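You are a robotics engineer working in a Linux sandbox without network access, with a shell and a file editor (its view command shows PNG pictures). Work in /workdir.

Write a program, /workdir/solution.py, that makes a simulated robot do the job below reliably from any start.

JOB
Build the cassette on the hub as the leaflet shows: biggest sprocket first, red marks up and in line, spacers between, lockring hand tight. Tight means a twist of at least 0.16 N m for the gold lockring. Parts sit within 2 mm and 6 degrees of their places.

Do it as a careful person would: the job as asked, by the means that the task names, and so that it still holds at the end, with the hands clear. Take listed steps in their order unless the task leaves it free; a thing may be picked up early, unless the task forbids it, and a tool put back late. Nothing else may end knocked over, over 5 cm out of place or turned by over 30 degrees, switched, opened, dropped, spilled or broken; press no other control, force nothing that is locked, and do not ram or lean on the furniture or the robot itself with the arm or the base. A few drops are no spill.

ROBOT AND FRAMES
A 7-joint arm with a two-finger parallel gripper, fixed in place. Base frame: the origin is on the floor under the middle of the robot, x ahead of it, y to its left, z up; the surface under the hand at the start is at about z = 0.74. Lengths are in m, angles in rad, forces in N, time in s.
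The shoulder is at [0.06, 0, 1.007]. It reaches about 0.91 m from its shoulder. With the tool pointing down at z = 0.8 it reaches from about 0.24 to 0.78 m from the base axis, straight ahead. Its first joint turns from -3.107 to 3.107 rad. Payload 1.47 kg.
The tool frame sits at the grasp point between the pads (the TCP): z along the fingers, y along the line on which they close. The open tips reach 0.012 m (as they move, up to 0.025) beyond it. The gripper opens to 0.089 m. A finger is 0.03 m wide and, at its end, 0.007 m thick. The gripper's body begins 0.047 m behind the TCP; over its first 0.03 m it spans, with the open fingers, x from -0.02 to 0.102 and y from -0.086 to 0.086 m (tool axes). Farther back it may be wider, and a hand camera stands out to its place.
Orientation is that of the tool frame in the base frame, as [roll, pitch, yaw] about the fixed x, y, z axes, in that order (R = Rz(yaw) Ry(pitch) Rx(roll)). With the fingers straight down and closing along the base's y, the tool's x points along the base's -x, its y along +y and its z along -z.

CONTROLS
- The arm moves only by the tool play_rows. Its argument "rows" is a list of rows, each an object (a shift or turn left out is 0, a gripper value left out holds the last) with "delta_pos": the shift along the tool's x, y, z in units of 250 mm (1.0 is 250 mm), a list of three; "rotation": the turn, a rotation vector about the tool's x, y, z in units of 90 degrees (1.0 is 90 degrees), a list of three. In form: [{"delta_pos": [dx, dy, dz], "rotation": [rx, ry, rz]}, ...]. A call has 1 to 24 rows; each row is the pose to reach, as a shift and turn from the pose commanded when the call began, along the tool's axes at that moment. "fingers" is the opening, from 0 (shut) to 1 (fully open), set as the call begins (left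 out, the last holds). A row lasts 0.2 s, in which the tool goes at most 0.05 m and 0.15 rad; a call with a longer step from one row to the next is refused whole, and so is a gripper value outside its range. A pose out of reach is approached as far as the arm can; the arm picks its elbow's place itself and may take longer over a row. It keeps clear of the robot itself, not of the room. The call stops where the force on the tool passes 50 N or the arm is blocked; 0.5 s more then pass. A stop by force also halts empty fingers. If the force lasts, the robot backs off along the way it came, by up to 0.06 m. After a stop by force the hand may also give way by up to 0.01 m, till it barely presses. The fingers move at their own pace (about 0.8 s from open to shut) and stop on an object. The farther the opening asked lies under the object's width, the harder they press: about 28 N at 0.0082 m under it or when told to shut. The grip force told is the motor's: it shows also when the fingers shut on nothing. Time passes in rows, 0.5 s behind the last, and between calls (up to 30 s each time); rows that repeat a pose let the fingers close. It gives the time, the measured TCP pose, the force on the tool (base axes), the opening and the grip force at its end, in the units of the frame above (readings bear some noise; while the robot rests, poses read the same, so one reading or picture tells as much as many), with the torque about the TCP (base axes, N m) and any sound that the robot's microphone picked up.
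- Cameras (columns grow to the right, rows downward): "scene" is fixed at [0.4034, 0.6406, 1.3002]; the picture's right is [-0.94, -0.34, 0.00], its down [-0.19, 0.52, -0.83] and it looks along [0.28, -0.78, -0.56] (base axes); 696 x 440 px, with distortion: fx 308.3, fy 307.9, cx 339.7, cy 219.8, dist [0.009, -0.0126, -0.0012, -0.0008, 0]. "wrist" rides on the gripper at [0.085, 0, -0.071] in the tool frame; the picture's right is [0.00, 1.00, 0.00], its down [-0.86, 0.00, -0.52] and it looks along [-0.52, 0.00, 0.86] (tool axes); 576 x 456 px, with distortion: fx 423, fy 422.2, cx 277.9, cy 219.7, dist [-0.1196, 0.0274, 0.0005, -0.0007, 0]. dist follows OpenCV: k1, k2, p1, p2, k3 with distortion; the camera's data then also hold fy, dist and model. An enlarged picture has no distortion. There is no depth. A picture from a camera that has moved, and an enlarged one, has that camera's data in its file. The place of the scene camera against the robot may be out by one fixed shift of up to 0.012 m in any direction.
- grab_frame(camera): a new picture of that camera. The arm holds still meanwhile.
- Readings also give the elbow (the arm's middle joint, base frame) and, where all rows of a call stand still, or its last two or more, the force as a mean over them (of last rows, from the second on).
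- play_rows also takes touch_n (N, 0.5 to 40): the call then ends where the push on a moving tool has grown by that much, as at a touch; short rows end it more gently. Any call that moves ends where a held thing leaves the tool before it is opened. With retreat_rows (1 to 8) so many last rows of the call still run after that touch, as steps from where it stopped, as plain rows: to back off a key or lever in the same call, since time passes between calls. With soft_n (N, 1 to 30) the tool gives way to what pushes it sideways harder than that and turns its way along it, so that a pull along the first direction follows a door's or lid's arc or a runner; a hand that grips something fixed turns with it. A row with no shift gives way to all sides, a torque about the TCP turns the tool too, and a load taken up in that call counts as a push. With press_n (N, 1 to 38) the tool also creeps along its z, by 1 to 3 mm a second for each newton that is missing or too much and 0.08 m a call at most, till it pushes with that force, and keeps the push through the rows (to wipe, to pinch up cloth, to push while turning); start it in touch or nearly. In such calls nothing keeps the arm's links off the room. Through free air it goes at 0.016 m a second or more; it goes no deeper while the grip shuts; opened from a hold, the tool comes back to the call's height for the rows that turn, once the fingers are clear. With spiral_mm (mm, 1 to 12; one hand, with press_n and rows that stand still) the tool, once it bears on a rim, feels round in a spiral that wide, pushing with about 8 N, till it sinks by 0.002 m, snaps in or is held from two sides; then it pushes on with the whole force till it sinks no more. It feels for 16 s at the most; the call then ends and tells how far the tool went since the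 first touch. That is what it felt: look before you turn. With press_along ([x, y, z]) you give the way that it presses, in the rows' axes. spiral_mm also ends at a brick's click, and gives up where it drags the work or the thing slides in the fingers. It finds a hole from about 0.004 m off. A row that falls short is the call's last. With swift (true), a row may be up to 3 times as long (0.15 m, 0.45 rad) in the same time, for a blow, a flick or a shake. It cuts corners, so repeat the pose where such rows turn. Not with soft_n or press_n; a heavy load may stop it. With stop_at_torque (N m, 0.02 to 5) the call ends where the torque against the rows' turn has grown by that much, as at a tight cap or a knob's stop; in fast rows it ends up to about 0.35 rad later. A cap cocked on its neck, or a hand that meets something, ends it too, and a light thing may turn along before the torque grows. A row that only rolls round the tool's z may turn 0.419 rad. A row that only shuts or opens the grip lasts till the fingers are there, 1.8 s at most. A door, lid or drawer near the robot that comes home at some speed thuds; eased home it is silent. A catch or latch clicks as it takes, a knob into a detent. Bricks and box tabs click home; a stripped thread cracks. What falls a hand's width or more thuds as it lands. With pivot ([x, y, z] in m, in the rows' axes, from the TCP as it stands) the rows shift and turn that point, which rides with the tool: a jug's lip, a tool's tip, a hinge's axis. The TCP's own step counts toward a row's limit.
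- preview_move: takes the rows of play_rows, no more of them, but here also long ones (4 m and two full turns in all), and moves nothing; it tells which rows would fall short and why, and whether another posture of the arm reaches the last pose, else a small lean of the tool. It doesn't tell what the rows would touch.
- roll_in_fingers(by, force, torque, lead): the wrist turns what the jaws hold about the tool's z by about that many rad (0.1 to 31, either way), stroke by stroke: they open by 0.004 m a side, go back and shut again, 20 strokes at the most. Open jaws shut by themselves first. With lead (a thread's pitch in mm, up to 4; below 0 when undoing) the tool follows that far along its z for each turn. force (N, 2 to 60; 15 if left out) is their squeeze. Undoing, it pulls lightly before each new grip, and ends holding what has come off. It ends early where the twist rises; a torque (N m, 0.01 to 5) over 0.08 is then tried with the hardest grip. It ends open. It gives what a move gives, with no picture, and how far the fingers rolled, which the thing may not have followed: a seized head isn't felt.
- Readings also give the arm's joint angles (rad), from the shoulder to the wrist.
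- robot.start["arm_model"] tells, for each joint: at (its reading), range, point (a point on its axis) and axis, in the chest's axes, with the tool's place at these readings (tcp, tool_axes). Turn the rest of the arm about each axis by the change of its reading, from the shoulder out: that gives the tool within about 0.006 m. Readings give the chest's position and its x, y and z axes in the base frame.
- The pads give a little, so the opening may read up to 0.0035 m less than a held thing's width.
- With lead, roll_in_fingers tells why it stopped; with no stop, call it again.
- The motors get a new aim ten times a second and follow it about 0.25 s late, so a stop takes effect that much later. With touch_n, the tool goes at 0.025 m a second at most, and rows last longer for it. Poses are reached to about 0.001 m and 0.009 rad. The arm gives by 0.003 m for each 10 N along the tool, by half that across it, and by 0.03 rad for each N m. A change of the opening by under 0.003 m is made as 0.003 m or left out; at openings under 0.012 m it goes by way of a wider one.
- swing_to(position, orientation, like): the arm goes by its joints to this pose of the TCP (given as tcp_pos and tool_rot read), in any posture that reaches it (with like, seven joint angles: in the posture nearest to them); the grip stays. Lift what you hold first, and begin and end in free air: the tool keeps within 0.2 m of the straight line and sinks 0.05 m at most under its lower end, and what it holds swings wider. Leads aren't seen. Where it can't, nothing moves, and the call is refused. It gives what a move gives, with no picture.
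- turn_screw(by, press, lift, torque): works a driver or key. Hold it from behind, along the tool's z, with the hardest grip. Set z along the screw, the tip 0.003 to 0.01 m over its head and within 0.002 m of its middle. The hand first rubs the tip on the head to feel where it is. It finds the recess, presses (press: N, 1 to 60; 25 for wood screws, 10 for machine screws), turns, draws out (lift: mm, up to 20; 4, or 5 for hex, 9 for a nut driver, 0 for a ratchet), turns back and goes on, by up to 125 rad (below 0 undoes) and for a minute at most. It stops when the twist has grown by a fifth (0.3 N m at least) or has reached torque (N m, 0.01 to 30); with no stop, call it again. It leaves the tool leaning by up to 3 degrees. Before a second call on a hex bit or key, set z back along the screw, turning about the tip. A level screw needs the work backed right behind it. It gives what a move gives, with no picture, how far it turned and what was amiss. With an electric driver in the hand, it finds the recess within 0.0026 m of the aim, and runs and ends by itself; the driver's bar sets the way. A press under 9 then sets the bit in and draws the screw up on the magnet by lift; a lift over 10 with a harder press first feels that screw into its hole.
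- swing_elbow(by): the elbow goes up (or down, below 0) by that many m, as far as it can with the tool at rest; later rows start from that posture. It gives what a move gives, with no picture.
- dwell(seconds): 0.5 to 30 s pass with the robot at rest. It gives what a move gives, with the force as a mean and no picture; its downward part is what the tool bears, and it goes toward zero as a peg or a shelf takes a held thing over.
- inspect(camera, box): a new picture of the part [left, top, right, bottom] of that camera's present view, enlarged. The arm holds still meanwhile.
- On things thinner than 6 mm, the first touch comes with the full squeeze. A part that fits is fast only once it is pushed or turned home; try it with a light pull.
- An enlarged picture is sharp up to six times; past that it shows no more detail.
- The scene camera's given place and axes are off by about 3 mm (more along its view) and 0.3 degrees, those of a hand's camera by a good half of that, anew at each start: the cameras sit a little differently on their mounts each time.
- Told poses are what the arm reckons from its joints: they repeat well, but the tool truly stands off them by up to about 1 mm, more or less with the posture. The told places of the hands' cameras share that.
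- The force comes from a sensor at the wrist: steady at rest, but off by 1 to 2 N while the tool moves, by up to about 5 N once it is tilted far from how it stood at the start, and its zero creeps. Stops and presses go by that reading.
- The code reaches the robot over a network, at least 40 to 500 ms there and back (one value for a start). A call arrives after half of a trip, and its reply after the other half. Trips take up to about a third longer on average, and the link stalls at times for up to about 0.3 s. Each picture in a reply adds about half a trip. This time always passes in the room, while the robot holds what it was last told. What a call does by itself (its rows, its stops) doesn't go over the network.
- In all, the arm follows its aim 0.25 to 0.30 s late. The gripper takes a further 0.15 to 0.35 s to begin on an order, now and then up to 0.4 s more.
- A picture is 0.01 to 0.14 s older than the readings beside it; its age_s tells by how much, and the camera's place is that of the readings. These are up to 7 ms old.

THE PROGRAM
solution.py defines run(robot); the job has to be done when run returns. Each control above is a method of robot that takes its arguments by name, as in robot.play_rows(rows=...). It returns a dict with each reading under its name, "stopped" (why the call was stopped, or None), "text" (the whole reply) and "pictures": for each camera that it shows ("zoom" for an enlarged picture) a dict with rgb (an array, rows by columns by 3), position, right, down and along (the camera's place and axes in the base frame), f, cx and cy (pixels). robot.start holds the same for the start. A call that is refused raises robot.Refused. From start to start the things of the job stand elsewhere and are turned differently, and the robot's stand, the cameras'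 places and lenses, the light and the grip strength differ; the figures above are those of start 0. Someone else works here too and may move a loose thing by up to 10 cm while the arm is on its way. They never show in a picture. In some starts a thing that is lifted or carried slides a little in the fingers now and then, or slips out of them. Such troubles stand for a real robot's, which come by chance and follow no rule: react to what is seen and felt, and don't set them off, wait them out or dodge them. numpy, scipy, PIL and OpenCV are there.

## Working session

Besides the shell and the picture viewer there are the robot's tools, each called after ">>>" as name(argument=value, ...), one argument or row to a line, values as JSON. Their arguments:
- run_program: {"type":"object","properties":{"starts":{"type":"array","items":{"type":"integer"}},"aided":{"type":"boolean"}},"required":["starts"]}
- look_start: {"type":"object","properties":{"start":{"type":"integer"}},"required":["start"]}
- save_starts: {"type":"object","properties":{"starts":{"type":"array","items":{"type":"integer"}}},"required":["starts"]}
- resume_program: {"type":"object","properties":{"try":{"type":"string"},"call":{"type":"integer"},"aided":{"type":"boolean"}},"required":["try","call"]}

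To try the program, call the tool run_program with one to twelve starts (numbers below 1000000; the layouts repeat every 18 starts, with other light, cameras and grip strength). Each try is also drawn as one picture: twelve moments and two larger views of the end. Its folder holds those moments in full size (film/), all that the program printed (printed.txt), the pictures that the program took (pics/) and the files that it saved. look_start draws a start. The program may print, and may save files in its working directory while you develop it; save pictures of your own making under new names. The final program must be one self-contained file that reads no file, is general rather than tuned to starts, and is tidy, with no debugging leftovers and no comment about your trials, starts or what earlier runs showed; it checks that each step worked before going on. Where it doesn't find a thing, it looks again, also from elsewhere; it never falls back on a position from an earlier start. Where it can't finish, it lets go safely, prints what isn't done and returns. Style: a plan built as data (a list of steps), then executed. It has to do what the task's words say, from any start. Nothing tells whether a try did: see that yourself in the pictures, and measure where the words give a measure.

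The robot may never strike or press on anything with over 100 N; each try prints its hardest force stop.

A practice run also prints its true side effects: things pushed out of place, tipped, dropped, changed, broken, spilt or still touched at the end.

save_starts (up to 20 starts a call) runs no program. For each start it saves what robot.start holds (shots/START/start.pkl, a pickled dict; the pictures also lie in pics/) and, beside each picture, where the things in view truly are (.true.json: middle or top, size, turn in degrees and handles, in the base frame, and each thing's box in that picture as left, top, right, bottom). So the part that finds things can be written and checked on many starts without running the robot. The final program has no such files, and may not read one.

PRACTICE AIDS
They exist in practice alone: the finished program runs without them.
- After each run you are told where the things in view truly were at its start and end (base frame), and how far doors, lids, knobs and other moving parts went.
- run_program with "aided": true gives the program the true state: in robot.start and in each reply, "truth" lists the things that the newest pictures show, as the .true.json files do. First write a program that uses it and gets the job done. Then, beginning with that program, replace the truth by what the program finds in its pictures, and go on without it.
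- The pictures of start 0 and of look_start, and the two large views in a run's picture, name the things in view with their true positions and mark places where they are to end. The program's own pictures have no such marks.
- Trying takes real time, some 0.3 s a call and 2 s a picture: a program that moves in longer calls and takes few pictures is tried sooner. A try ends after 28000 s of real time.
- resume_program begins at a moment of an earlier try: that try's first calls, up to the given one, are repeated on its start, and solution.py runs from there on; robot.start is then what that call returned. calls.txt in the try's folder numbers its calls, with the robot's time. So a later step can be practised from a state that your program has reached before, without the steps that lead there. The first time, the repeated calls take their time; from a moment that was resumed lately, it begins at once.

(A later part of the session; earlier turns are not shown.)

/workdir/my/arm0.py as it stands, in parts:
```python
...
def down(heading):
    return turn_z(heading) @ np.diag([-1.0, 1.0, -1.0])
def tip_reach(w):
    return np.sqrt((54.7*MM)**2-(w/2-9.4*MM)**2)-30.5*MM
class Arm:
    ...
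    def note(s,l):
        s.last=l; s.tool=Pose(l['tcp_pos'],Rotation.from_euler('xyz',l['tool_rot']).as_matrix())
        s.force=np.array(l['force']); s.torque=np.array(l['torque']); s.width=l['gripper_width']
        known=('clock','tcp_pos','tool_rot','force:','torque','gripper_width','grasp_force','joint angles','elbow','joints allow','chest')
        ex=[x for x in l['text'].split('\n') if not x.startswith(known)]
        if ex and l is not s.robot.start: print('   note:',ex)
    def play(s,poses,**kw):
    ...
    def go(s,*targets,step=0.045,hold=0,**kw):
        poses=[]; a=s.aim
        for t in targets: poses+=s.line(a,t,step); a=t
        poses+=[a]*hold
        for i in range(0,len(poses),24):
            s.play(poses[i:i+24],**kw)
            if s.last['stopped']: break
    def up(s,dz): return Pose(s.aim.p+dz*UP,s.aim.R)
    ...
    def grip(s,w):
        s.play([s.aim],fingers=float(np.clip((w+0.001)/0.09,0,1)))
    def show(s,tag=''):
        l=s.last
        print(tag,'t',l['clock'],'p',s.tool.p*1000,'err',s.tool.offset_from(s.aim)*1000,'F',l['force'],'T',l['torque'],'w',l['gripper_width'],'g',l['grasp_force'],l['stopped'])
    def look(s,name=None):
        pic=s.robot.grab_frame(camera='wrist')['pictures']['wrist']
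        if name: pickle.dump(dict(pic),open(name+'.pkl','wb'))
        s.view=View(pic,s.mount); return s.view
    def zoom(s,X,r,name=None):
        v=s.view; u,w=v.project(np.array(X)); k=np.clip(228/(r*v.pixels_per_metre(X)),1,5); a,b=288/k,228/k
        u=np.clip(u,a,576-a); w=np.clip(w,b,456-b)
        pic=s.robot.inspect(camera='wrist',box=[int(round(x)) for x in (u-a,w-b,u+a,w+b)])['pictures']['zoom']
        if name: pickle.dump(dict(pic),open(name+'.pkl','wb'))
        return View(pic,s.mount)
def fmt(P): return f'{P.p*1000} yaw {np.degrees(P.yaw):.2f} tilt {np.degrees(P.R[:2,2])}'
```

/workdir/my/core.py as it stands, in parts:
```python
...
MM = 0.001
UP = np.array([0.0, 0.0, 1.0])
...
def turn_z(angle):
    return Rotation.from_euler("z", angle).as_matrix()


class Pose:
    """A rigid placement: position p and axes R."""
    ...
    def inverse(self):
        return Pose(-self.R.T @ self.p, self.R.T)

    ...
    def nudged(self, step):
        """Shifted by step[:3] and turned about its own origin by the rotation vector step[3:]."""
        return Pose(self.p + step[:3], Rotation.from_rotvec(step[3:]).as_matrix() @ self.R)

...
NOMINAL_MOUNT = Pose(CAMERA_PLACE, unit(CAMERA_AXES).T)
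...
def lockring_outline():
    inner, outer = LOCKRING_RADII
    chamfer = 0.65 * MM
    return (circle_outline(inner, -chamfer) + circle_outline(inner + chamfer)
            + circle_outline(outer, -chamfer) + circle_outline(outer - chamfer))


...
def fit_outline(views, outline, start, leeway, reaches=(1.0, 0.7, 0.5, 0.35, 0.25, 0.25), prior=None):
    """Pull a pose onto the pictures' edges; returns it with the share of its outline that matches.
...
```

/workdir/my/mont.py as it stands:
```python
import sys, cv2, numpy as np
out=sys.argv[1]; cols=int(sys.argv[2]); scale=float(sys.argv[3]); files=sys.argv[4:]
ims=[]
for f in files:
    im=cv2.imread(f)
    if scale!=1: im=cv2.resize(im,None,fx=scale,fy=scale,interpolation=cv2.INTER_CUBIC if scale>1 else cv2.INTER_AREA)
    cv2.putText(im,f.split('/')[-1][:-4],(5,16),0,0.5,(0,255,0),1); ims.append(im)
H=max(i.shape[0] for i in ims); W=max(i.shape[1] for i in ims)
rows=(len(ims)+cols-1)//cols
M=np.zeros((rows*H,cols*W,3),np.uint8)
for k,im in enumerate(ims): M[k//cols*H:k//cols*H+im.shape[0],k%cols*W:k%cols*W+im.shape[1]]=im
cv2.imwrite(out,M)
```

```bash
cd /workdir; grep -v note runs/009_start0/printed.txt | grep -E "====|insert|seated|grip|rel hub|partz|hover" | cut -c1-190
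```

```text
===== 21
grip t 19.9 p [324.7  23.5 784.6] err [-0.2   0.25  0.1   1.12 -3.08 -3.79] F [-0.2, 0.1, 1.3] T [0.0, -0.01, 0.0] w 0.0868 g 28.3 None
 partz [ 553.61 -337.39  886.21] yaw -179.96 tilt [0.24 0.22] 0.8816125988960266 [-0.19 -0.14  8.31]
hover t 29.4 p [ 553.9 -337.3  869.8] err [-0.37 -0.02  0.06 -1.35 -3.48 -2.18] F [0.1, 0.0, -0.5] T [-0.01, 0.02, 0.0] w 0.0868 g 28.0 None
insert t 36.9 p [ 554.  -337.6  831.6] err [-0.27 -0.32  0.   -1.35 -1.48 -2.18] F [0.0, -0.1, 0.4] T [0.0, 0.04, -0.01] w 0.0868 g 28.0 stopped in row 4: the force on the tool changed by as
 part [ 554.15 -337.56  822.92] yaw 179.99 tilt [0.08 0.03] 0.5919302701950073 [-0.19 -0.17  8.25] rel hub [ -0.02  -0.11 -33.51] seat -33.6
 seated [ 553.59 -337.67  823.14] yaw -179.94 tilt [ 0.22 -0.06] 0.708472490310669 [ -0.57  -0.22 -33.3 ]
===== 0
grip t 52.3 p [ 299.4 -323.6  788.4] err [-0.47  0.28 -0.52 -0.    1.59  2.2 ] F [-0.1, 0.2, 0.4] T [-0.04, -0.02, 0.0] w 0.0413 g 27.6 None
 partz [ 554.3  -336.62  886.73] yaw -179.92 tilt [ 0.11 -0.38] 0.7445056438446045 [ 0.41 -0.26 17.58]
hover t 61.0 p [ 554.3 -337.   879.6] err [-0.16  0.34 -0.19  0.28 -2.34 -1.15] F [-0.1, 0.2, 0.2] T [-0.04, 0.0, 0.0] w 0.0413 g 28.3 None
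insert t 66.9 p [ 554.1 -337.9  848. ] err [-0.36 -0.56  0.    0.28 -2.34 -1.15] F [0.0, 0.3, 0.9] T [-0.04, 0.03, 0.0] w 0.0413 g 27.9 stopped in row 24: the force on the tool changed by as
 part [ 553.59 -337.49  829.22] yaw -179.91 tilt [0.18 0.1 ] 0.4286535978317261 [-0.08 -0.37 18.39] rel hub [ -0.57  -0.04 -27.21] seat -31.049999999999997
 seated [ 554.   -337.86  825.04] yaw -179.84 tilt [ 0.25 -0.17] 0.4633308947086334 [ -0.16  -0.41 -31.4 ]
===== 19
grip t 82.3 p [319.8 -90.2 787.2] err [ 0.01 -0.14 -0.52  0.94  3.47 -0.25] F [0.0, 0.3, 1.0] T [-0.04, 0.03, 0.0] w 0.0788 g 27.8 None
 partz [ 553.88 -337.27  885.88] yaw -179.81 tilt [ 0.03 -0.07] 0.9004712104797363 [-0.32 -0.09 11.07]
hover t 91.3 p [ 554.1 -337.4  872.1] err [-0.24 -0.24 -0.37  1.83  0.23 -0.5 ] F [0.0, 0.4, -0.3] T [-0.07, 0.0, -0.01] w 0.0788 g 27.6 None
insert t 94.0 p [ 554.3 -337.8  863.3] err [-0.04 -0.64  0.    1.83  0.23 -0.5 ] F [0.0, 0.2, 0.5] T [-0.03, 0.03, -0.01] w 0.0788 g 27.8 stopped in row 9: the force on the tool changed by a
 part [ 554.22 -337.7   852.13] yaw -179.84 tilt [ 0.16 -0.03] 0.7293558716773987 [-0.28 -0.16 11.  ] rel hub [ 0.06 -0.25 -4.3 ] seat -29.25
 seated [ 554.41 -337.4   827.23] yaw -179.52 tilt [-0.18  0.11] 0.18590247631072998 [  0.25   0.05 -29.2 ]
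===== 0
grip t 109.0 p [ 306.  -387.4  788.9] err [-0.05  0.08 -0.18 -2.01  3.59  3.2 ] F [0.0, 0.2, 0.5] T [-0.02, 0.02, -0.01] w 0.0413 g 28.0 None
 partz [ 554.33 -337.11  887.05] yaw -179.69 tilt [ 0.09 -0.15] 0.7159521579742432 [ 0.33 -0.23 18.07]
hover t 117.7 p [ 554.5 -336.8  880. ] err [-0.03  0.42 -0.27 -5.02  0.85  2.96] F [0.1, 0.1, 0.1] T [-0.03, 0.02, 0.0] w 0.0413 g 27.5 None
insert t 123.2 p [ 554.5 -337.7  852. ] err [-0.03 -0.48  0.   -5.02  0.85  2.96] F [-0.1, 0.3, 0.5] T [-0.04, 0.02, -0.01] w 0.0413 g 27.5 stopped in row 23: the force on the tool changed b
 part [ 554.19 -337.76  833.16] yaw -179.65 tilt [0.59 0.45] 0.4124952554702759 [-0.01 -0.37 18.66] rel hub [  0.03  -0.31 -23.28] seat -26.7
 seated [ 554.08 -337.69  829.39] yaw -179.84 tilt [ 0.08 -0.1 ] 0.47629472613334656 [ -0.08  -0.24 -27.05]
===== 17
grip t 138.4 p [ 316.5 -192.1  790. ] err [-0.09  0.09  0.32 -2.01 -0.34 -0.01] F [0.2, 0.1, 1.1] T [-0.05, -0.01, -0.01] w 0.0708 g 28.0 None
 partz [ 554.21 -337.26  886.2 ] yaw -179.75 tilt [-0.28  0.01] 0.9134584665298462 [-0.1  -0.09 13.68]
hover t 147.3 p [ 554.  -337.   875.3] err [-0.24  0.39  0.22 -0.63 -5.88  1.54] F [-0.1, 0.2, -0.2] T [-0.03, 0.0, -0.01] w 0.0708 g 28.2 None
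insert t 150.0 p [ 554.2 -337.   865.8] err [-0.04  0.39  0.   -0.63 -5.88  1.54] F [-0.1, 0.3, 0.5] T [-0.04, 0.03, -0.01] w 0.0708 g 27.3 stopped in row 9: the force on the tool changed by
 part [ 554.17 -337.2   852.12] yaw -179.75 tilt [-0.23  0.35] 0.7540143132209778 [-0.06 -0.14 13.63] rel hub [ 0.    0.25 -4.31] seat -24.9
 seated [ 553.64 -337.35  831.68] yaw 179.39 tilt [ 0.2  -0.05] 0.6137117743492126 [ -0.52   0.1  -24.75]
===== 0
grip t 164.8 p [ 310.9 -451.4  789.7] err [ 0.23 -0.14  0.35 -2.    0.59  3.2 ] F [-0.2, 0.2, 0.1] T [-0.03, -0.01, 0.0] w 0.0413 g 27.4 None
 partz [ 554.45 -336.8   886.95] yaw -179.56 tilt [-0.03 -0.14] 0.7333554625511169 [ 0.6  -0.18 19.21]
hover t 173.7 p [ 554.4 -337.3  881.4] err [-0.07  0.24  0.09 -2.23 -0.69 -3.03] F [0.1, 0.3, -0.1] T [-0.04, 0.02, -0.01] w 0.0413 g 27.5 None
insert t 178.7 p [ 554.3 -337.8  855.9] err [-0.17 -0.26  0.   -2.23 -0.69 -3.03] F [-0.2, 0.4, 0.6] T [-0.04, 0.03, 0.0] w 0.0413 g 27.9 stopped in row 21: the force on the tool changed by 
 part [ 553.77 -337.9   835.5 ] yaw -179.98 tilt [-0.11  0.14] 0.39792296290397644 [-0.11 -0.25 20.35] rel hub [ -0.39  -0.45 -20.93] seat -22.349999999999998
 seated [ 554.04 -337.77  833.38] yaw -179.84 tilt [0.24 0.15] 0.4430370330810547 [ -0.12  -0.31 -23.06]
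===== 16
grip t 194.3 p [436.8  23.8 791.3] err [-0.12 -0.23  0.59  3.51  2.14  0.22] F [-0.1, 0.2, 0.5] T [-0.02, 0.03, 0.0] w 0.0668 g 27.7 None
 partz [ 554.36 -337.22  886.41] yaw -179.85 tilt [ 0.21 -0.08] 0.9433198571205139 [-0.02 -0.04 15.29]
hover t 203.6 p [ 554.4 -337.5  876.7] err [ 0.09 -0.04 -0.07 -0.88  2.36 -0.9 ] F [0.2, 0.0, -0.3] T [0.0, 0.03, -0.01] w 0.0668 g 28.0 None
insert t 206.6 p [ 554.4 -337.4  867.6] err [ 0.09  0.06  0.   -0.88  4.36 -0.9 ] F [-0.1, 0.5, 0.5] T [-0.05, 0.02, -0.01] w 0.0668 g 28.1 stopped in row 10: the force on the tool changed b
 part [ 554.37 -337.51  852.34] yaw -179.86 tilt [0.3  0.04] 0.7300947308540344 [ 0.   -0.12 15.27] rel hub [ 0.21 -0.06 -4.09] seat -20.549999999999997
 seated [ 554.19 -337.01  836.28] yaw -179.68 tilt [ 0.12 -0.1 ] 0.131755530834198 [  0.03   0.44 -20.15]
===== 0
grip t 221.2 p [ 363.9 -317.3  788.2] err [ 0.23  0.22 -0.63 -0.   -0.41 -3.8 ] F [-0.2, 0.1, 0.2] T [-0.03, -0.01, 0.0] w 0.0413 g 28.4 None
 partz [ 554.07 -336.7   886.46] yaw -179.94 tilt [ 0.36 -0.18] 0.744685173034668 [ 0.06 -0.26 17.58]
hover t 229.7 p [ 554.1 -336.7  879.6] err [-0.38  0.31 -0.17 -3.13 -1.7  -2.42] F [0.0, 0.2, -0.1] T [-0.03, 0.01, 0.0] w 0.0413 g 28.0 None
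insert t 231.7 p [ 554.2 -336.8  876.7] err [-0.28  0.21  0.   -1.13 -0.7  -2.43] F [0.0, 0.0, 0.6] T [0.01, 0.04, 0.0] w 0.0413 g 28.0 stopped in row 5: the force on the tool changed by as 
 part [ 554.1  -337.2   858.52] yaw -179.93 tilt [-0.16 -0.2 ] 0.6289390325546265 [-0.2  -0.41 18.16] rel hub [-0.07  0.26  2.09] seat -18.0
 seated [ 554.1  -337.43  838.02] yaw -179.84 tilt [0.24 0.33] 0.4731677770614624 [ -0.07   0.02 -18.41]
===== 15
grip t 246.8 p [425.8 -75.5 791.2] err [ 0.08  0.06 -0.23 -0.06  0.59 -3.35] F [0.1, 0.1, 0.4] T [-0.02, 0.03, 0.0] w 0.0628 g 27.5 None
 partz [ 553.89 -337.32  886.64] yaw -179.69 tilt [ 0.07 -0.28] 0.9219637513160706 [-0.32 -0.05 15.26]
hover t 255.8 p [ 554.2 -337.3  876.9] err [-0.01 -0.12  0.19  3.3   0.05  2.57] F [0.0, 0.0, -0.1] T [-0.01, 0.01, -0.01] w 0.0628 g 27.0 None
insert t 259.8 p [ 553.8 -337.2  856.9] err [-0.41 -0.02  0.    3.29  2.05  2.57] F [0.3, 0.2, 0.3] T [-0.02, 0.07, 0.0] w 0.0628 g 26.9 stopped in row 16: the force on the tool changed by a
 part [ 553.64 -337.26  841.65] yaw -179.70 tilt [ 0.17 -0.28] 0.5567694902420044 [-0.21 -0.12 15.2 ] rel hub [ -0.53   0.2  -14.79] seat -16.2
 seated [ 553.47 -337.46  840.09] yaw -179.76 tilt [ 0.31 -0.04] 0.5877343416213989 [ -0.69  -0.01 -16.35]
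===== 0
grip t 274.5 p [ 369.  -381.4  788.2] err [-0.67 -0.19 -0.48  0.   -1.59  2.2 ] F [0.2, -0.1, 0.4] T [0.0, 0.03, -0.01] w 0.0413 g 27.3 None
 partz [ 554.12 -336.53  886.81] yaw -179.99 tilt [ 0.01 -0.31] 0.7361122965812683 [ 0.41 -0.23 17.62]
hover t 283.1 p [ 554.2 -337.   879.1] err [-0.13  0.33 -0.73 -2.53  3.43 -3.01] F [0.3, 0.2, -0.3] T [-0.03, 0.04, -0.01] w 0.0413 g 27.9 None
insert t 286.8 p [ 554.  -337.7  864.4] err [-0.33 -0.37  0.   -2.53  3.43 -3.01] F [0.3, 0.2, 0.8] T [-0.02, 0.09, -0.01] w 0.0413 g 27.9 stopped in row 14: the force on the tool changed by
 part [ 554.   -337.69  846.17] yaw 179.97 tilt [0.45 0.48] 0.45162180066108704 [-0.15 -0.33 18.45] rel hub [ -0.16  -0.23 -10.26] seat -13.649999999999999
 seated [ 553.78 -337.75  842.06] yaw -179.84 tilt [0.1  0.03] 0.4525434374809265 [ -0.38  -0.29 -14.37]
===== 14
grip t 301.6 p [ 418.  -177.9  792.3] err [-0.54 -0.31 -0.11 -2.34  1.02 -0.23] F [-0.1, 0.0, 0.3] T [-0.02, 0.02, -0.01] w 0.0588 g 26.8 None
 partz [ 554.12 -337.83  886.46] yaw -179.72 tilt [-0.08  0.05] 0.9437097907066345 [ 0.08 -0.05 16.33]
hover t 310.1 p [ 553.8 -337.6  877.5] err [-0.49 -0.13 -0.36 -1.36 -3.09  1.38] F [0.1, 0.0, -0.4] T [0.0, 0.0, -0.01] w 0.0588 g 26.7 None
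insert t 312.9 p [ 554.1 -337.8  868.2] err [-0.19 -0.33  0.   -1.36 -3.09  1.38] F [0.3, 0.0, -0.2] T [0.0, 0.04, -0.01] w 0.0588 g 27.5 stopped in row 10: the force on the tool changed by 
 part [ 553.94 -337.72  851.82] yaw -179.85 tilt [-0.21  0.29] 0.3198256492614746 [-0.02 -0.13 16.67] rel hub [-0.22 -0.27 -4.61] seat -11.85
 seated [ 553.36 -337.17  844.25] yaw -179.24 tilt [ 0.3  -0.09] 0.6050333976745605 [ -0.81   0.28 -12.19]
===== 0
grip t 327.2 p [ 375.6 -445.5  789.2] err [-0.51 -0.64  0.72  1.   -0.59 -0.8 ] F [0.3, 0.1, 0.3] T [-0.02, 0.07, 0.0] w 0.0413 g 28.4 None
 partz [ 554.   -337.36  887.71] yaw -179.90 tilt [0.28 0.25] 0.6970510482788086 [ 0.77 -0.21 18.99]
hover t 335.8 p [ 553.9 -338.7  881.5] err [-0.45 -0.63  0.54 -5.9  -0.54 -0.29] F [0.1, 0.0, -0.3] T [-0.01, 0.02, 0.0] w 0.0413 g 28.4 None
insert t 339.1 p [ 554.2 -338.7  868.7] err [-0.15 -0.63  0.    1.09  3.47 -0.26] F [0.1, 0.2, 0.6] T [-0.01, 0.05, -0.01] w 0.0413 g 28.5 stopped in row 12: the force on the tool changed by
 part [ 553.93 -338.64  849.14] yaw -179.89 tilt [0.45 0.25] 0.4791172742843628 [ 0.22 -0.39 19.67] rel hub [-0.24 -1.19 -7.3 ] seat -9.299999999999999
 seated [ 553.95 -338.23  846.04] yaw -179.84 tilt [ 0.03 -0.06] 0.4718013405799866 [ -0.21  -0.77 -10.4 ]
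===== 13
grip t 354.0 p [530.5  14.7 792.6] err [-0.34 -0.34 -0.45  2.46  0.69 -4.03] F [0.2, 0.2, 0.2] T [-0.03, 0.05, -0.01] w 0.0548 g 27.4 None
 partz [ 553.51 -337.45  886.3 ] yaw -179.79 tilt [-0.05  0.15] 0.9487664103507996 [ 0.18 -0.03 16.73]
hover t 363.2 p [ 553.7 -337.6  878.5] err [-0.47  0.05  0.2  -4.23 -1.86 -0.23] F [0.6, 0.3, -0.4] T [-0.05, 0.09, -0.01] w 0.0548 g 27.1 None
insert t 366.2 p [ 553.9 -337.9  867.2] err [-0.27 -0.25  0.   -4.23 -1.86 -0.23] F [0.1, 0.0, 0.3] T [-0.03, 0.03, -0.01] w 0.0548 g 26.5 stopped in row 11: the force on the tool changed by
 part [ 553.91 -337.79  850.09] yaw 179.75 tilt [0.26 0.11] 0.25224170088768005 [-0.23  0.06 17.06] rel hub [-0.25 -0.34 -6.34] seat -7.499999999999999
 seated [ 554.08 -337.38  848.22] yaw -179.85 tilt [ 0.24 -0.02] 0.6321123838424683 [-0.08  0.07 -8.21]
===== 0
grip t 380.0 p [ 426.7 -312.   788.6] err [-0.35 -0.65 -0.16 -3.   -1.6   4.21] F [0.2, 0.3, -0.2] T [-0.04, 0.05, 0.0] w 0.0413 g 27.8 None
 partz [ 553.62 -337.45  887.03] yaw -179.92 tilt [ 0.12 -0.25] 0.6973029375076294 [ 1.02 -0.22 18.01]
hover t 388.1 p [ 554.  -338.2  880. ] err [-0.39 -0.24 -0.22 -2.55 -4.08 -1.82] F [0.3, 0.2, -0.1] T [-0.03, 0.05, -0.01] w 0.0413 g 27.8 None
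insert t 390.7 p [ 554.1 -338.4  872.9] err [-0.29 -0.44  0.   -2.55 -4.08 -1.82] F [0.4, 0.0, 0.5] T [-0.01, 0.09, -0.01] w 0.0413 g 27.4 stopped in row 9: the force on the tool changed by 
 part [ 554.11 -338.06  854.25] yaw -179.91 tilt [-0.34 -0.27] 0.5372273325920105 [ 0.57 -0.34 18.78] rel hub [-0.05 -0.61 -2.19] seat -4.949999999999999
 seated [ 554.09 -337.91  850.79] yaw -179.84 tilt [-0.18  0.26] 0.46088165044784546 [-0.07 -0.45 -5.64]
===== 12
grip t 405.1 p [521.1 -81.4 793.4] err [-0.55 -0.55 -0.25  1.91  3.04  1.5 ] F [0.3, 0.3, 0.4] T [-0.03, 0.08, 0.0] w 0.0508 g 27.5 None
 partz [ 553.7  -337.83  885.82] yaw -179.89 tilt [0.14 0.17] 0.949449896812439 [ 0.79 -0.01 17.67]
hover t 413.7 p [ 553.3 -338.5  878.9] err [-1.   -0.34 -0.35 -4.62  1.05 -2.87] F [0.3, 0.2, -0.3] T [-0.03, 0.05, 0.0] w 0.0508 g 27.5 None
insert t 416.3 p [ 553.5 -338.4  871.3] err [-0.8  -0.24  0.   -4.62  1.05 -2.87] F [0.1, 0.3, 0.3] T [-0.02, 0.06, -0.02] w 0.0508 g 27.5 stopped in row 8: the force on the tool changed by 
 part [ 553.52 -337.72  853.39] yaw -179.96 tilt [0.18 0.05] 0.7015512585639954 [ 0.79 -0.07 17.69] rel hub [-0.64 -0.26 -3.04] seat -3.149999999999999
 seated [ 553.52 -337.62  852.43] yaw -179.98 tilt [ 0.33 -0.02] 0.6481648683547974 [-0.64 -0.16 -4.01]
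===== 0
grip t 430.1 p [ 433.  -375.2  788.8] err [-0.47 -0.37  0.06  4.    1.6   1.21] F [0.2, 0.0, -0.1] T [0.0, 0.05, 0.0] w 0.0413 g 27.9 None
 partz [ 553.97 -337.63  886.75] yaw 179.97 tilt [ 0.28 -0.29] 0.6944529414176941 [ 0.58 -0.24 18.58]
hover t 438.3 p [ 554.3 -338.2  880.7] err [-0.18 -0.64 -0.14 -3.23  3.88 -4.07] F [0.3, 0.3, -0.3] T [-0.05, 0.06, 0.0] w 0.0413 g 27.7 None
insert t 440.4 p [ 554.4 -338.1  876.7] err [-0.08 -0.54  0.   -3.23  4.88 -4.07] F [0.1, 0.2, 0.5] T [-0.03, 0.06, 0.0] w 0.0413 g 28.3 stopped in row 6: the force on the tool changed by as
 part [ 553.64 -337.77  857.71] yaw 179.97 tilt [ 0.08 -0.04] 0.5860571265220642 [ 0.36 -0.4  19.14] rel hub [-0.53 -0.32  1.27] seat -0.5999999999999994
 seated [ 553.78 -338.6   854.02] yaw -179.83 tilt [ 0.71 -0.33] 0.5790014863014221 [-0.38 -1.15 -2.41]
===== 11
grip t 454.6 p [ 512.7 -175.6  794. ] err [ 0.12 -0.75 -0.19  1.03  3.44  1.35] F [0.3, 0.1, 0.0] T [-0.03, 0.05, 0.0] w 0.0468 g 27.0 None
 partz [ 554.21 -337.86  886.46] yaw -179.94 tilt [-0.1   0.12] 0.9473236799240112 [ 0.59 -0.02 18.37]
hover t 462.9 p [ 554.1 -338.3  879.9] err [-0.18 -0.26  0.   -3.09 -0.76 -2.9 ] F [0.2, 0.2, -0.2] T [-0.03, 0.03, 0.01] w 0.0468 g 27.0 None
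insert t 465.1 p [ 554.2 -338.6  876.1] err [-0.08 -0.56  0.   -3.09 -0.76 -2.9 ] F [0.6, 0.0, 0.5] T [-0.02, 0.1, 0.0] w 0.0468 g 27.3 stopped in row 5: the force on the tool changed by as 
 part [ 554.13 -338.18  857.16] yaw -179.94 tilt [-0.12  0.44] 0.8038293123245239 [ 0.27 -0.11 18.86] rel hub [-0.03 -0.72  0.72] seat 1.2000000000000008
 seated [ 554.11 -337.74  856.41] yaw -179.89 tilt [ 0.21 -0.07] 0.8048772811889648 [-0.05 -0.28 -0.03]
```

View /workdir/runs/009_start0/film.png

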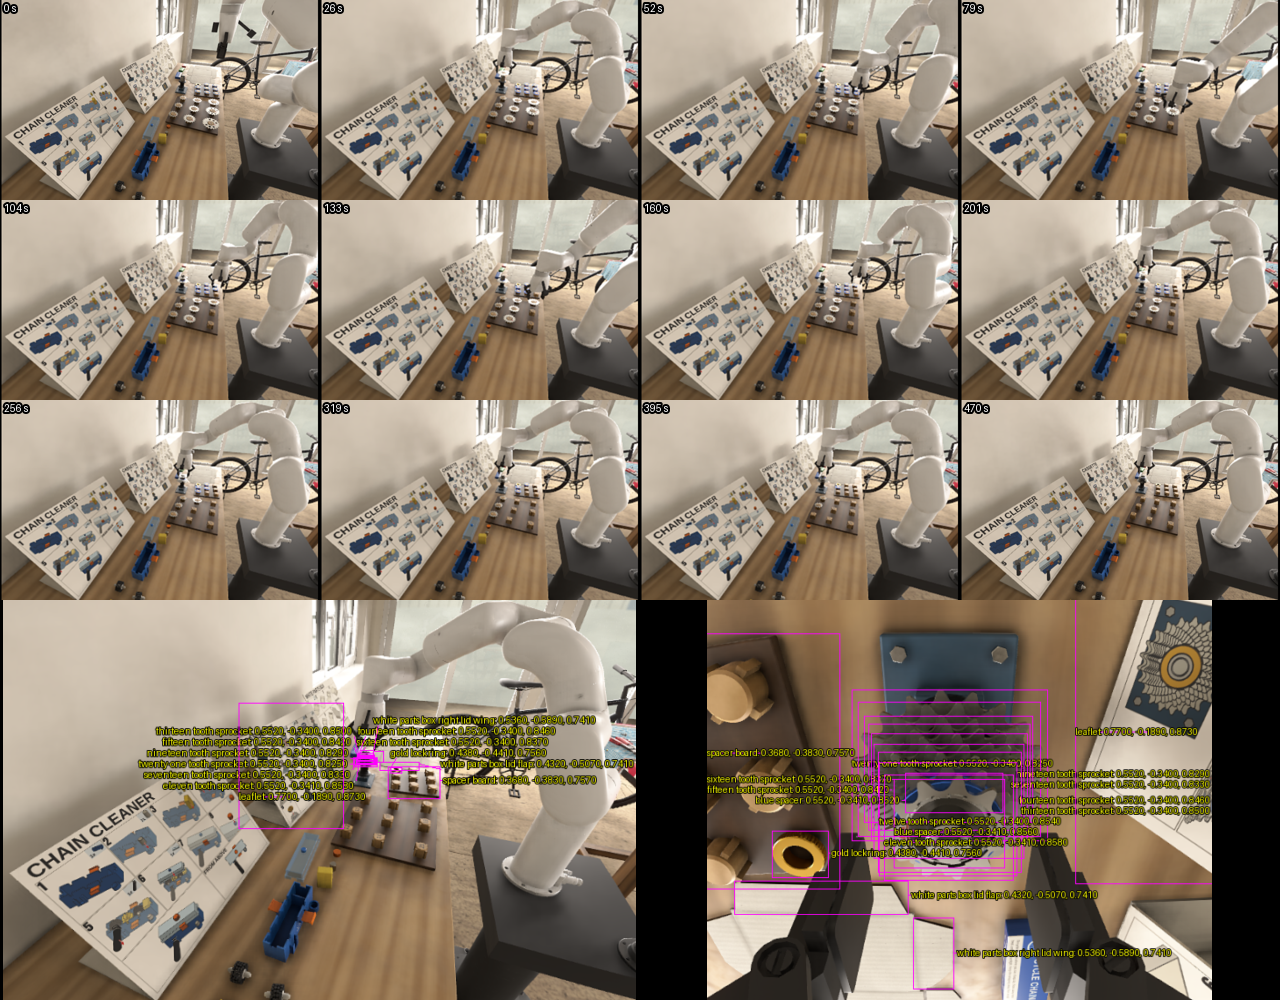

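```bash
cd /workdir; tail -4 runs/009_start0/calls.txt | cut -c1-200; cd my; cat > e7.py <<'EOF'
WIDE=(3,2,1.5,1,.7,.5,.35,.25)
def run(robot):
    a=Arm(robot)
    a.mount=NOMINAL_MOUNT.nudged(np.array([0.53,0.47,-1.02,-0.16,0.24,-0.21])*MM)
    hub=Pose([0.55416,-0.33746,0.85644],turn_z(np.pi)); R=down(-np.pi/2)
    O=lockring_outline(); P=Pose([0.4401,-0.4381,0.7593],turn_z(np.pi)); w=0.0405; yl=1e-4
    a.play([a.aim],fingers=0.6)
    a.go(Pose([*a.aim.p[:2],0.92],R),Pose([*P.p[:2],0.92],R),Pose(P.p+0.045*UP,R),hold=3)
    v=a.look(); P,sh=fit_outline([v],O,P,[.003]*3+[.002,.002,yl],reaches=WIDE); print(' part',fmt(P),sh)
    G=Pose(P.p+(tip_reach(w)-5.5*MM)*UP,R)
    a.go(Pose(G.p+0.01*UP,G.R),step=0.015)
    a.go(G,step=0.002,touch_n=3); a.show('down')
    a.grip(w-0.012); a.show('grip')
    v=a.look(); P,sh=fit_outline([v],O,P,[.003]*3+[.02,.02,yl]); H=v.tool.inverse()@P; print(' part',fmt(P),sh,H.p*1000)
    def over(dz): return Pose(hub.p+dz*UP,turn_z(hub.yaw))@H.inverse()
    T=over(0.04)
    a.go(a.up(0.92-a.aim.p[2]),Pose([*T.p[:2],0.92],T.R),T,hold=3); a.show('over')
    v=a.look(); P,sh=fit_outline([v],O,v.tool@H,[.003]*3+[.02,.02,yl]); H=v.tool.inverse()@P; print(' part',fmt(P),sh,H.p*1000)
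    z=a.zoom(P.p,w/2+0.003); P2,sh=fit_outline([z],O,P,[.003]*3+[.02,.02,yl]); H=z.tool.inverse()@P2; print(' partz',fmt(P2),sh,H.p*1000)
    a.go(over(0.016),step=0.01,hold=3); a.show('hover')
    def see(tag):
        v=a.look(); P,sh=fit_outline([v],O,v.tool@H,[.003]*3+[.02,.02,yl],reaches=WIDE); print(tag,fmt(P),sh,(v.tool.inverse()@P).p*1000,'rel hub',(P.p-hub.p)*1000)
    a.go(over(0.004),step=0.001,touch_n=4); a.show('insert'); see('  touched')
    a.play([a.aim]*5,press_n=4); a.show('press'); see('  pressed')
    for k in range(8):
        a.note(robot.roll_in_fingers(by=6.28,lead=1.0,torque=0.25)); a.aim=a.tool; a.show('roll'); see('  rolled')
        print(a.last['text'])
        if 'twist' in a.last['text']: break
EOF
cat core.py arm0.py e7.py > ../solution.py
```

```text
291 465.4 s grab_frame
292 467.1 s play_rows
293 468.8 s play_rows
294 469.1 s grab_frame
```

>>> resume_program(
  try="009_start0",
  call=293,
)

```text
start 0: the program ran to its end; ended at 605 s after 31 calls; force stops 0; side effects: none; picture: runs/010_start0/film.png
truly, at the start (base frame, m): twenty-one tooth sprocket middle [0.326, 0.022, 0.777], turned -108.0 degrees; blue spacer middle [0.298, -0.326, 0.771], turned -85.0 degrees; nineteen tooth sprocket middle [0.32, -0.092, 0.777], turned -105.0 degrees; blue spacer middle [0.304, -0.389, 0.771], turned -85.0 degrees; seventeen tooth sprocket middle [0.316, -0.194, 0.777], turned -69.0 degrees; blue spacer middle [0.31, -0.453, 0.771], turned -85.0 degrees; sixteen tooth sprocket middle [0.438, 0.022, 0.777], turned -120.0 degrees; blue spacer middle [0.362, -0.32, 0.771], turned -85.0 degrees; fifteen tooth sprocket middle [0.426, -0.078, 0.777], turned -84.0 degrees; blue spacer middle [0.368, -0.383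, 0.771], turned -85.0 degrees; fourteen tooth sprocket middle [0.418, -0.18, 0.777], turned -75.0 degrees; blue spacer middle [0.374, -0.447, 0.771], turned -85.0 degrees; thirteen tooth sprocket middle [0.532, 0.012, 0.777], turned -113.0 degrees; blue spacer middle [0.426, -0.314, 0.771], turned -85.0 degrees; twelve tooth sprocket middle [0.522, -0.084, 0.777], turned -122.0 degrees; blue spacer middle [0.432, -0.377, 0.771], turned -85.0 degrees
truly, at the end (base frame, m): twenty-one tooth sprocket middle [0.552, -0.34, 0.825], turned -90.0 degrees; nineteen tooth sprocket middle [0.552, -0.34, 0.829], turned -91.0 degrees; seventeen tooth sprocket middle [0.552, -0.34, 0.833], turned -91.0 degrees; sixteen tooth sprocket middle [0.552, -0.34, 0.837], turned -89.0 degrees; fifteen tooth sprocket middle [0.552, -0.34, 0.842], turned -90.0 degrees; fourteen tooth sprocket middle [0.552, -0.34, 0.846], turned -89.0 degrees; thirteen tooth sprocket middle [0.552, -0.34, 0.85], turned -90.0 degrees; blue spacer middle [0.552, -0.341, 0.852], turned -84.0 degrees; twelve tooth sprocket middle [0.552, -0.34, 0.854], turned -90.0 degrees; blue spacer middle [0.552, -0.341, 0.856], turned -84.0 degrees; eleven tooth sprocket middle [0.552, -0.341, 0.858], turned -90.0 degrees; gold lockring middle [0.551, -0.34, 0.864], turned 149.0 degrees; spacer board middle [0.368, -0.383, 0.757], turned -85.0 degrees; white parts box lid flap middle [0.432, -0.507, 0.741], turned to 0.0 degrees (shut 90.0, open 0.0); leaflet middle [0.77, -0.189, 0.873], turned -98.0 degrees; white parts box right lid wing middle [0.536, -0.589, 0.741], turned to 0.0 degrees (shut 90.0, open 0.0)
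truly, parts that move: white parts box lid flap turns from 90 (shut) to 0 (open) degrees: 0 at the start, 0 to 0 on the way, 0 at the end; white parts box right lid wing turns from 90 (shut) to 0 (open) degrees: 0 at the start, 0 to 0 on the way, 0 at the end
] err [0. 0. 0. 0. 0. 0.] F [0.2, 0.1, -0.3] T [-0.02, 0.02, 0.0] w 0.0 g 22.8 the jaws are shut, and hold nothing
  rolled [ 551.63 -341.5   875.67] yaw 49.82 tilt [-1.96 -1.09] 0.1394384652376175 [ 0.12 -0.4  17.35] rel hub [-2.53 -4.04 19.23]
clock: 598.8
tcp_pos: [0.551, -0.3418, 0.8931]
tool_rot: [-3.105, -0.014, -0.698]
force: [0.2, 0.1, -0.3]
mean force: [0.14, 0.04, -0.32]
torque: [-0.02, 0.02, 0.0]
gripper_width: 0.0
grasp_force: 22.8
joint angles: [-0.415, 0.496, -0.25, 1.607, 0.178, 1.042, -0.028]
elbow: [0.2229, -0.086, 1.2411]
chest position: [0.0, -0.0001, 1.0071]
chest axes: [[1.0, 0.0, 0.0], [0.0, 1.0, 0.0], [0.0, 0.0, 1.0]]
fingers rolled: 0.0
strokes: 0
stopped: the jaws are shut, and hold nothing
   note: ['mean force: [0.15, 0.01, -0.33]', 'fingers rolled: 0.0', 'strokes: 0', 'stopped: the jaws are shut, and hold nothing']
roll t 601.7 p [ 551.  -341.8  893.1] err [0. 0. 0. 0. 0. 0.] F [0.2, 0.0, -0.4] T [0.0, 0.03, 0.0] w 0.0 g 22.5 the jaws are shut, and hold nothing
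  rolled [ 551.66 -341.72  875.76] yaw 49.82 tilt [-1.92 -0.81] 0.13073919713497162 [ 0.29 -0.25 17.26] rel hub [-2.5  -4.26 19.32]
clock: 601.7
tcp_pos: [0.551, -0.3418, 0.8931]
tool_rot: [-3.105, -0.014, -0.698]
force: [0.2, 0.0, -0.4]
mean force: [0.15, 0.01, -0.33]
torque: [0.0, 0.03, 0.0]
gripper_width: 0.0
grasp_force: 22.5
joint angles: [-0.415, 0.496, -0.25, 1.607, 0.178, 1.04, -0.028]
elbow: [0.2229, -0.086, 1.2411]
chest position: [0.0, -0.0001, 1.0071]
chest axes: [[1.0, 0.0, 0.0], [0.0, 1.0, 0.0], [0.0, 0.0, 1.0]]
fingers rolled: 0.0
strokes: 0
stopped: the jaws are shut, and hold nothing
   note: ['mean force: [0.12, 0.03, -0.32]', 'fingers rolled: 0.0', 'strokes: 0', 'stopped: the jaws are shut, and hold nothing']
roll t 604.6 p [ 551.  -341.8  893.1] err [0. 0. 0. 0. 0. 0.] F [0.2, 0.0, -0.3] T [0.0, 0.03, 0.0] w 0.0 g 23.2 the jaws are shut, and hold nothing
  rolled [ 551.57 -341.48  875.54] yaw 49.83 tilt [-2.08 -0.96] 0.13215982913970947 [ 0.07 -0.38 17.48] rel hub [-2.59 -4.02 19.1 ]
clock: 604.6
tcp_pos: [0.551, -0.3418, 0.8931]
tool_rot: [-3.105, -0.014, -0.698]
force: [0.2, 0.0, -0.3]
mean force: [0.12, 0.03, -0.32]
torque: [0.0, 0.03, 0.0]
gripper_width: 0.0
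grasp_force: 23.2
joint angles: [-0.415, 0.496, -0.25, 1.607, 0.178, 1.042, -0.028]
elbow: [0.2229, -0.086, 1.2411]
chest position: [0.0, -0.0001, 1.0071]
chest axes: [[1.0, 0.0, 0.0], [0.0, 1.0, 0.0], [0.0, 0.0, 1.0]]
fingers rolled: 0.0
strokes: 0
stopped: the jaws are shut, and hold nothing
```

```bash
cd /workdir; grep -vE "^(clock|tcp_pos|tool_rot|force|mean|torque|gripper_w|grasp_f|joint|elbow|chest|fingers|strokes|stopped)" runs/010_start0/printed.txt | cut -c1-250; cat runs/010_start0/calls.txt | tail -32; python3 my/mont.py my/m.png 3 1 $(ls runs/010_start0/pics/*.png | tail -14 | head -12)
```

```text
   note: ['mean force: [0.22, 0.2, -0.42]']
   note: ['mean force: [0.32, -0.01, -0.68]']
 part [ 439.95 -438.37  759.08] yaw -180.00 tilt [0.01 0.  ] 0.583244800567627
down t 476.9 p [ 439.2 -438.8  775.8] err [-0.75 -0.43 -0.89  2.99  3.6   3.21] F [0.2, 0.2, -0.1] T [-0.04, 0.04, 0.0] w 0.0536 g 0.0 None
   note: ['mean force: [0.28, 0.16, 0.04]']
grip t 478.5 p [ 439.5 -438.9  776.5] err [-0.45 -0.53 -0.19  3.    1.6   3.21] F [0.4, 0.2, 0.4] T [-0.02, 0.02, 0.0] w 0.0391 g 26.0 None
 part [ 439.16 -438.03  759.26] yaw -180.00 tilt [ 0.52 -0.01] 0.7021901607513428 [ 0.53 -0.25 17.31]
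   note: ['mean force: [0.17, 0.15, -0.48]']
over t 482.4 p [ 553.8 -338.1  913.3] err [-0.52 -0.05 -0.45  0.35 -0.4   4.04] F [0.1, 0.2, -0.3] T [-0.04, 0.02, 0.0] w 0.0391 g 26.8 None
 part [ 553.86 -337.57  896.18] yaw -179.69 tilt [0.03 0.09] 0.6934468746185303 [ 0.45 -0.19 17.55]
 partz [ 553.85 -337.37  896.47] yaw -179.70 tilt [-0.13 -0.28] 0.8471596240997314 [ 0.65 -0.16 17.17]
   note: ['mean force: [1.54, -0.47, -2.09]']
hover t 485.6 p [ 554.3 -338.3  888.6] err [ 0.   -0.22 -1.01  5.8  -2.11  4.38] F [1.8, -0.2, -2.9] T [-0.03, 0.07, -0.01] w 0.0391 g 26.6 None
   note: ["stopped in row 6: the force on the tool changed by as much as was asked; the commanded pose now lies on the row's line, as far along as the tool got"]
insert t 487.7 p [ 554.3 -338.7  888.6] err [ 0.   -0.62  0.    5.81 -4.11  4.38] F [0.1, 0.3, 0.0] T [-0.04, 0.02, 0.01] w 0.0391 g 26.6 stopped in row 6: the force on the tool changed by as much as was asked; the commanded pose now lies on the row'
  touched [ 554.06 -338.14  870.55] yaw -179.70 tilt [-0.04 -0.28] 0.7009261250495911 [ 0.48 -0.23 17.69] rel hub [-0.1  -0.68 14.11]
   note: ['mean force: [-0.21, 0.09, 3.06]']
press t 490.1 p [ 554.4 -338.7  888.6] err [ 0.1  -0.62  0.    3.82 -5.12  4.38] F [-0.2, -0.2, 3.7] T [-0.03, 0.07, 0.01] w 0.0391 g 26.8 None
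  pressed [ 554.14 -338.34  870.54] yaw -179.72 tilt [-0.32 -0.22] 0.7008165717124939 [ 0.39 -0.24 17.79] rel hub [-0.02 -0.88 14.1 ]
   note: ['mean force: [0.13, 0.06, -0.25]', 'fingers rolled: 6.283', 'strokes: 3']
roll t 510.8 p [ 554.  -337.6  888.4] err [0. 0. 0. 0. 0. 0.] F [0.2, 0.1, -0.4] T [-0.02, 0.03, 0.0] w 0.058 g 0.0 None
  rolled [ 553.47 -336.73  870.15] yaw 0.15 tilt [0.27 0.34] 0.7751004099845886 [-0.51  0.29 17.99] rel hub [-0.69  0.73 13.71]
   note: ['mean force: [0.13, 0.14, -0.15]', 'fingers rolled: 6.283', 'strokes: 4']
roll t 541.7 p [ 553.9 -337.6  888.8] err [0. 0. 0. 0. 0. 0.] F [0.2, 0.1, -0.3] T [-0.02, 0.04, 0.0] w 0.058 g 0.1 None
  rolled [ 553.43 -337.01  869.19] yaw 0.13 tilt [0.25 0.4 ] 0.7911646366119385 [-0.37  0.48 19.49] rel hub [-0.73  0.45 12.75]
   note: ['mean force: [0.14, 0.19, -0.49]', 'fingers rolled: 6.283', 'strokes: 4']
roll t 571.7 p [ 553.8 -337.5  889.3] err [0. 0. 0. 0. 0. 0.] F [0.1, 0.0, -0.3] T [-0.01, 0.01, 0.0] w 0.058 g 0.0 None
  rolled [ 553.53 -337.18  867.96] yaw 0.25 tilt [0.02 0.3 ] 0.7445172071456909 [-0.33  0.51 21.08] rel hub [-0.63  0.28 11.52]
   note: ['mean force: [-0.01, -0.05, 0.49]', 'fingers rolled: 2.269', 'strokes: 2', 'stopped: the grip shut on nothing']
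roll t 592.9 p [ 551.  -341.8  893.1] err [0. 0. 0. 0. 0. 0.] F [0.2, 0.2, -0.2] T [-0.02, 0.02, 0.0] w 0.0 g 22.7 the grip shut on nothing
  rolled [ 551.74 -341.82  875.2 ] yaw 49.83 tilt [-2.17 -1.1 ] 0.1273159235715866 [ 0.41 -0.21 17.82] rel hub [-2.42 -4.36 18.76]
   note: ['mean force: [0.16, 0.05, -0.35]', 'fingers rolled: 0.0', 'strokes: 0', 'stopped: the jaws are shut, and hold nothing']
roll t 595.8 p [ 551.  -341.8  893.1] err [0. 0. 0. 0. 0. 0.] F [0.1, 0.0, -0.3] T [0.0, 0.02, 0.0] w 0.0 g 22.8 the jaws are shut, and hold nothing
  rolled [ 551.65 -341.69  875.77] yaw 49.82 tilt [-1.95 -1.06] 0.12393774837255478 [ 0.19 -0.2  17.24] rel hub [-2.51 -4.23 19.33]
   note: ['mean force: [0.14, 0.04, -0.32]', 'fingers rolled: 0.0', 'strokes: 0', 'stopped: the jaws are shut, and hold nothing']
roll t 598.8 p [ 551.  -341.8  893.1] err [0. 0. 0. 0. 0. 0.] F [0.2, 0.1, -0.3] T [-0.02, 0.02, 0.0] w 0.0 g 22.8 the jaws are shut, and hold nothing
  rolled [ 551.63 -341.5   875.67] yaw 49.82 tilt [-1.96 -1.09] 0.1394384652376175 [ 0.12 -0.4  17.35] rel hub [-2.53 -4.04 19.23]
   note: ['mean force: [0.15, 0.01, -0.33]', 'fingers rolled: 0.0', 'strokes: 0', 'stopped: the jaws are shut, and hold nothing']
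roll t 601.7 p [ 551.  -341.8  893.1] err [0. 0. 0. 0. 0. 0.] F [0.2, 0.0, -0.4] T [0.0, 0.03, 0.0] w 0.0 g 22.5 the jaws are shut, and hold nothing
  rolled [ 551.66 -341.72  875.76] yaw 49.82 tilt [-1.92 -0.81] 0.13073919713497162 [ 0.29 -0.25 17.26] rel hub [-2.5  -4.26 19.32]
   note: ['mean force: [0.12, 0.03, -0.32]', 'fingers rolled: 0.0', 'strokes: 0', 'stopped: the jaws are shut, and hold nothing']
roll t 604.6 p [ 551.  -341.8  893.1] err [0. 0. 0. 0. 0. 0.] F [0.2, 0.0, -0.3] T [0.0, 0.03, 0.0] w 0.0 g 23.2 the jaws are shut, and hold nothing
  rolled [ 551.57 -341.48  875.54] yaw 49.83 tilt [-2.08 -0.96] 0.13215982913970947 [ 0.07 -0.38 17.48] rel hub [-2.59 -4.02 19.1 ]
293 468.8 s play_rows
294 469.9 s play_rows
295 472.9 s play_rows
296 473.3 s grab_frame
297 474.8 s play_rows
298 476.9 s play_rows
299 478.5 s play_rows
300 478.9 s grab_frame
301 482.4 s play_rows
302 482.8 s grab_frame
303 483.3 s inspect
304 485.6 s play_rows
305 487.7 s play_rows
306 488.0 s grab_frame
307 490.1 s play_rows
308 490.5 s grab_frame
309 510.8 s roll_in_fingers
310 511.2 s grab_frame
311 541.7 s roll_in_fingers
312 542.0 s grab_frame
313 571.7 s roll_in_fingers
314 572.0 s grab_frame
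315 592.9 s roll_in_fingers
316 593.2 s grab_frame
317 595.8 s roll_in_fingers
318 596.2 s grab_frame
319 598.8 s roll_in_fingers
320 599.1 s grab_frame
321 601.7 s roll_in_fingers
322 602.1 s grab_frame
323 604.6 s roll_in_fingers
324 605.0 s grab_frame
```

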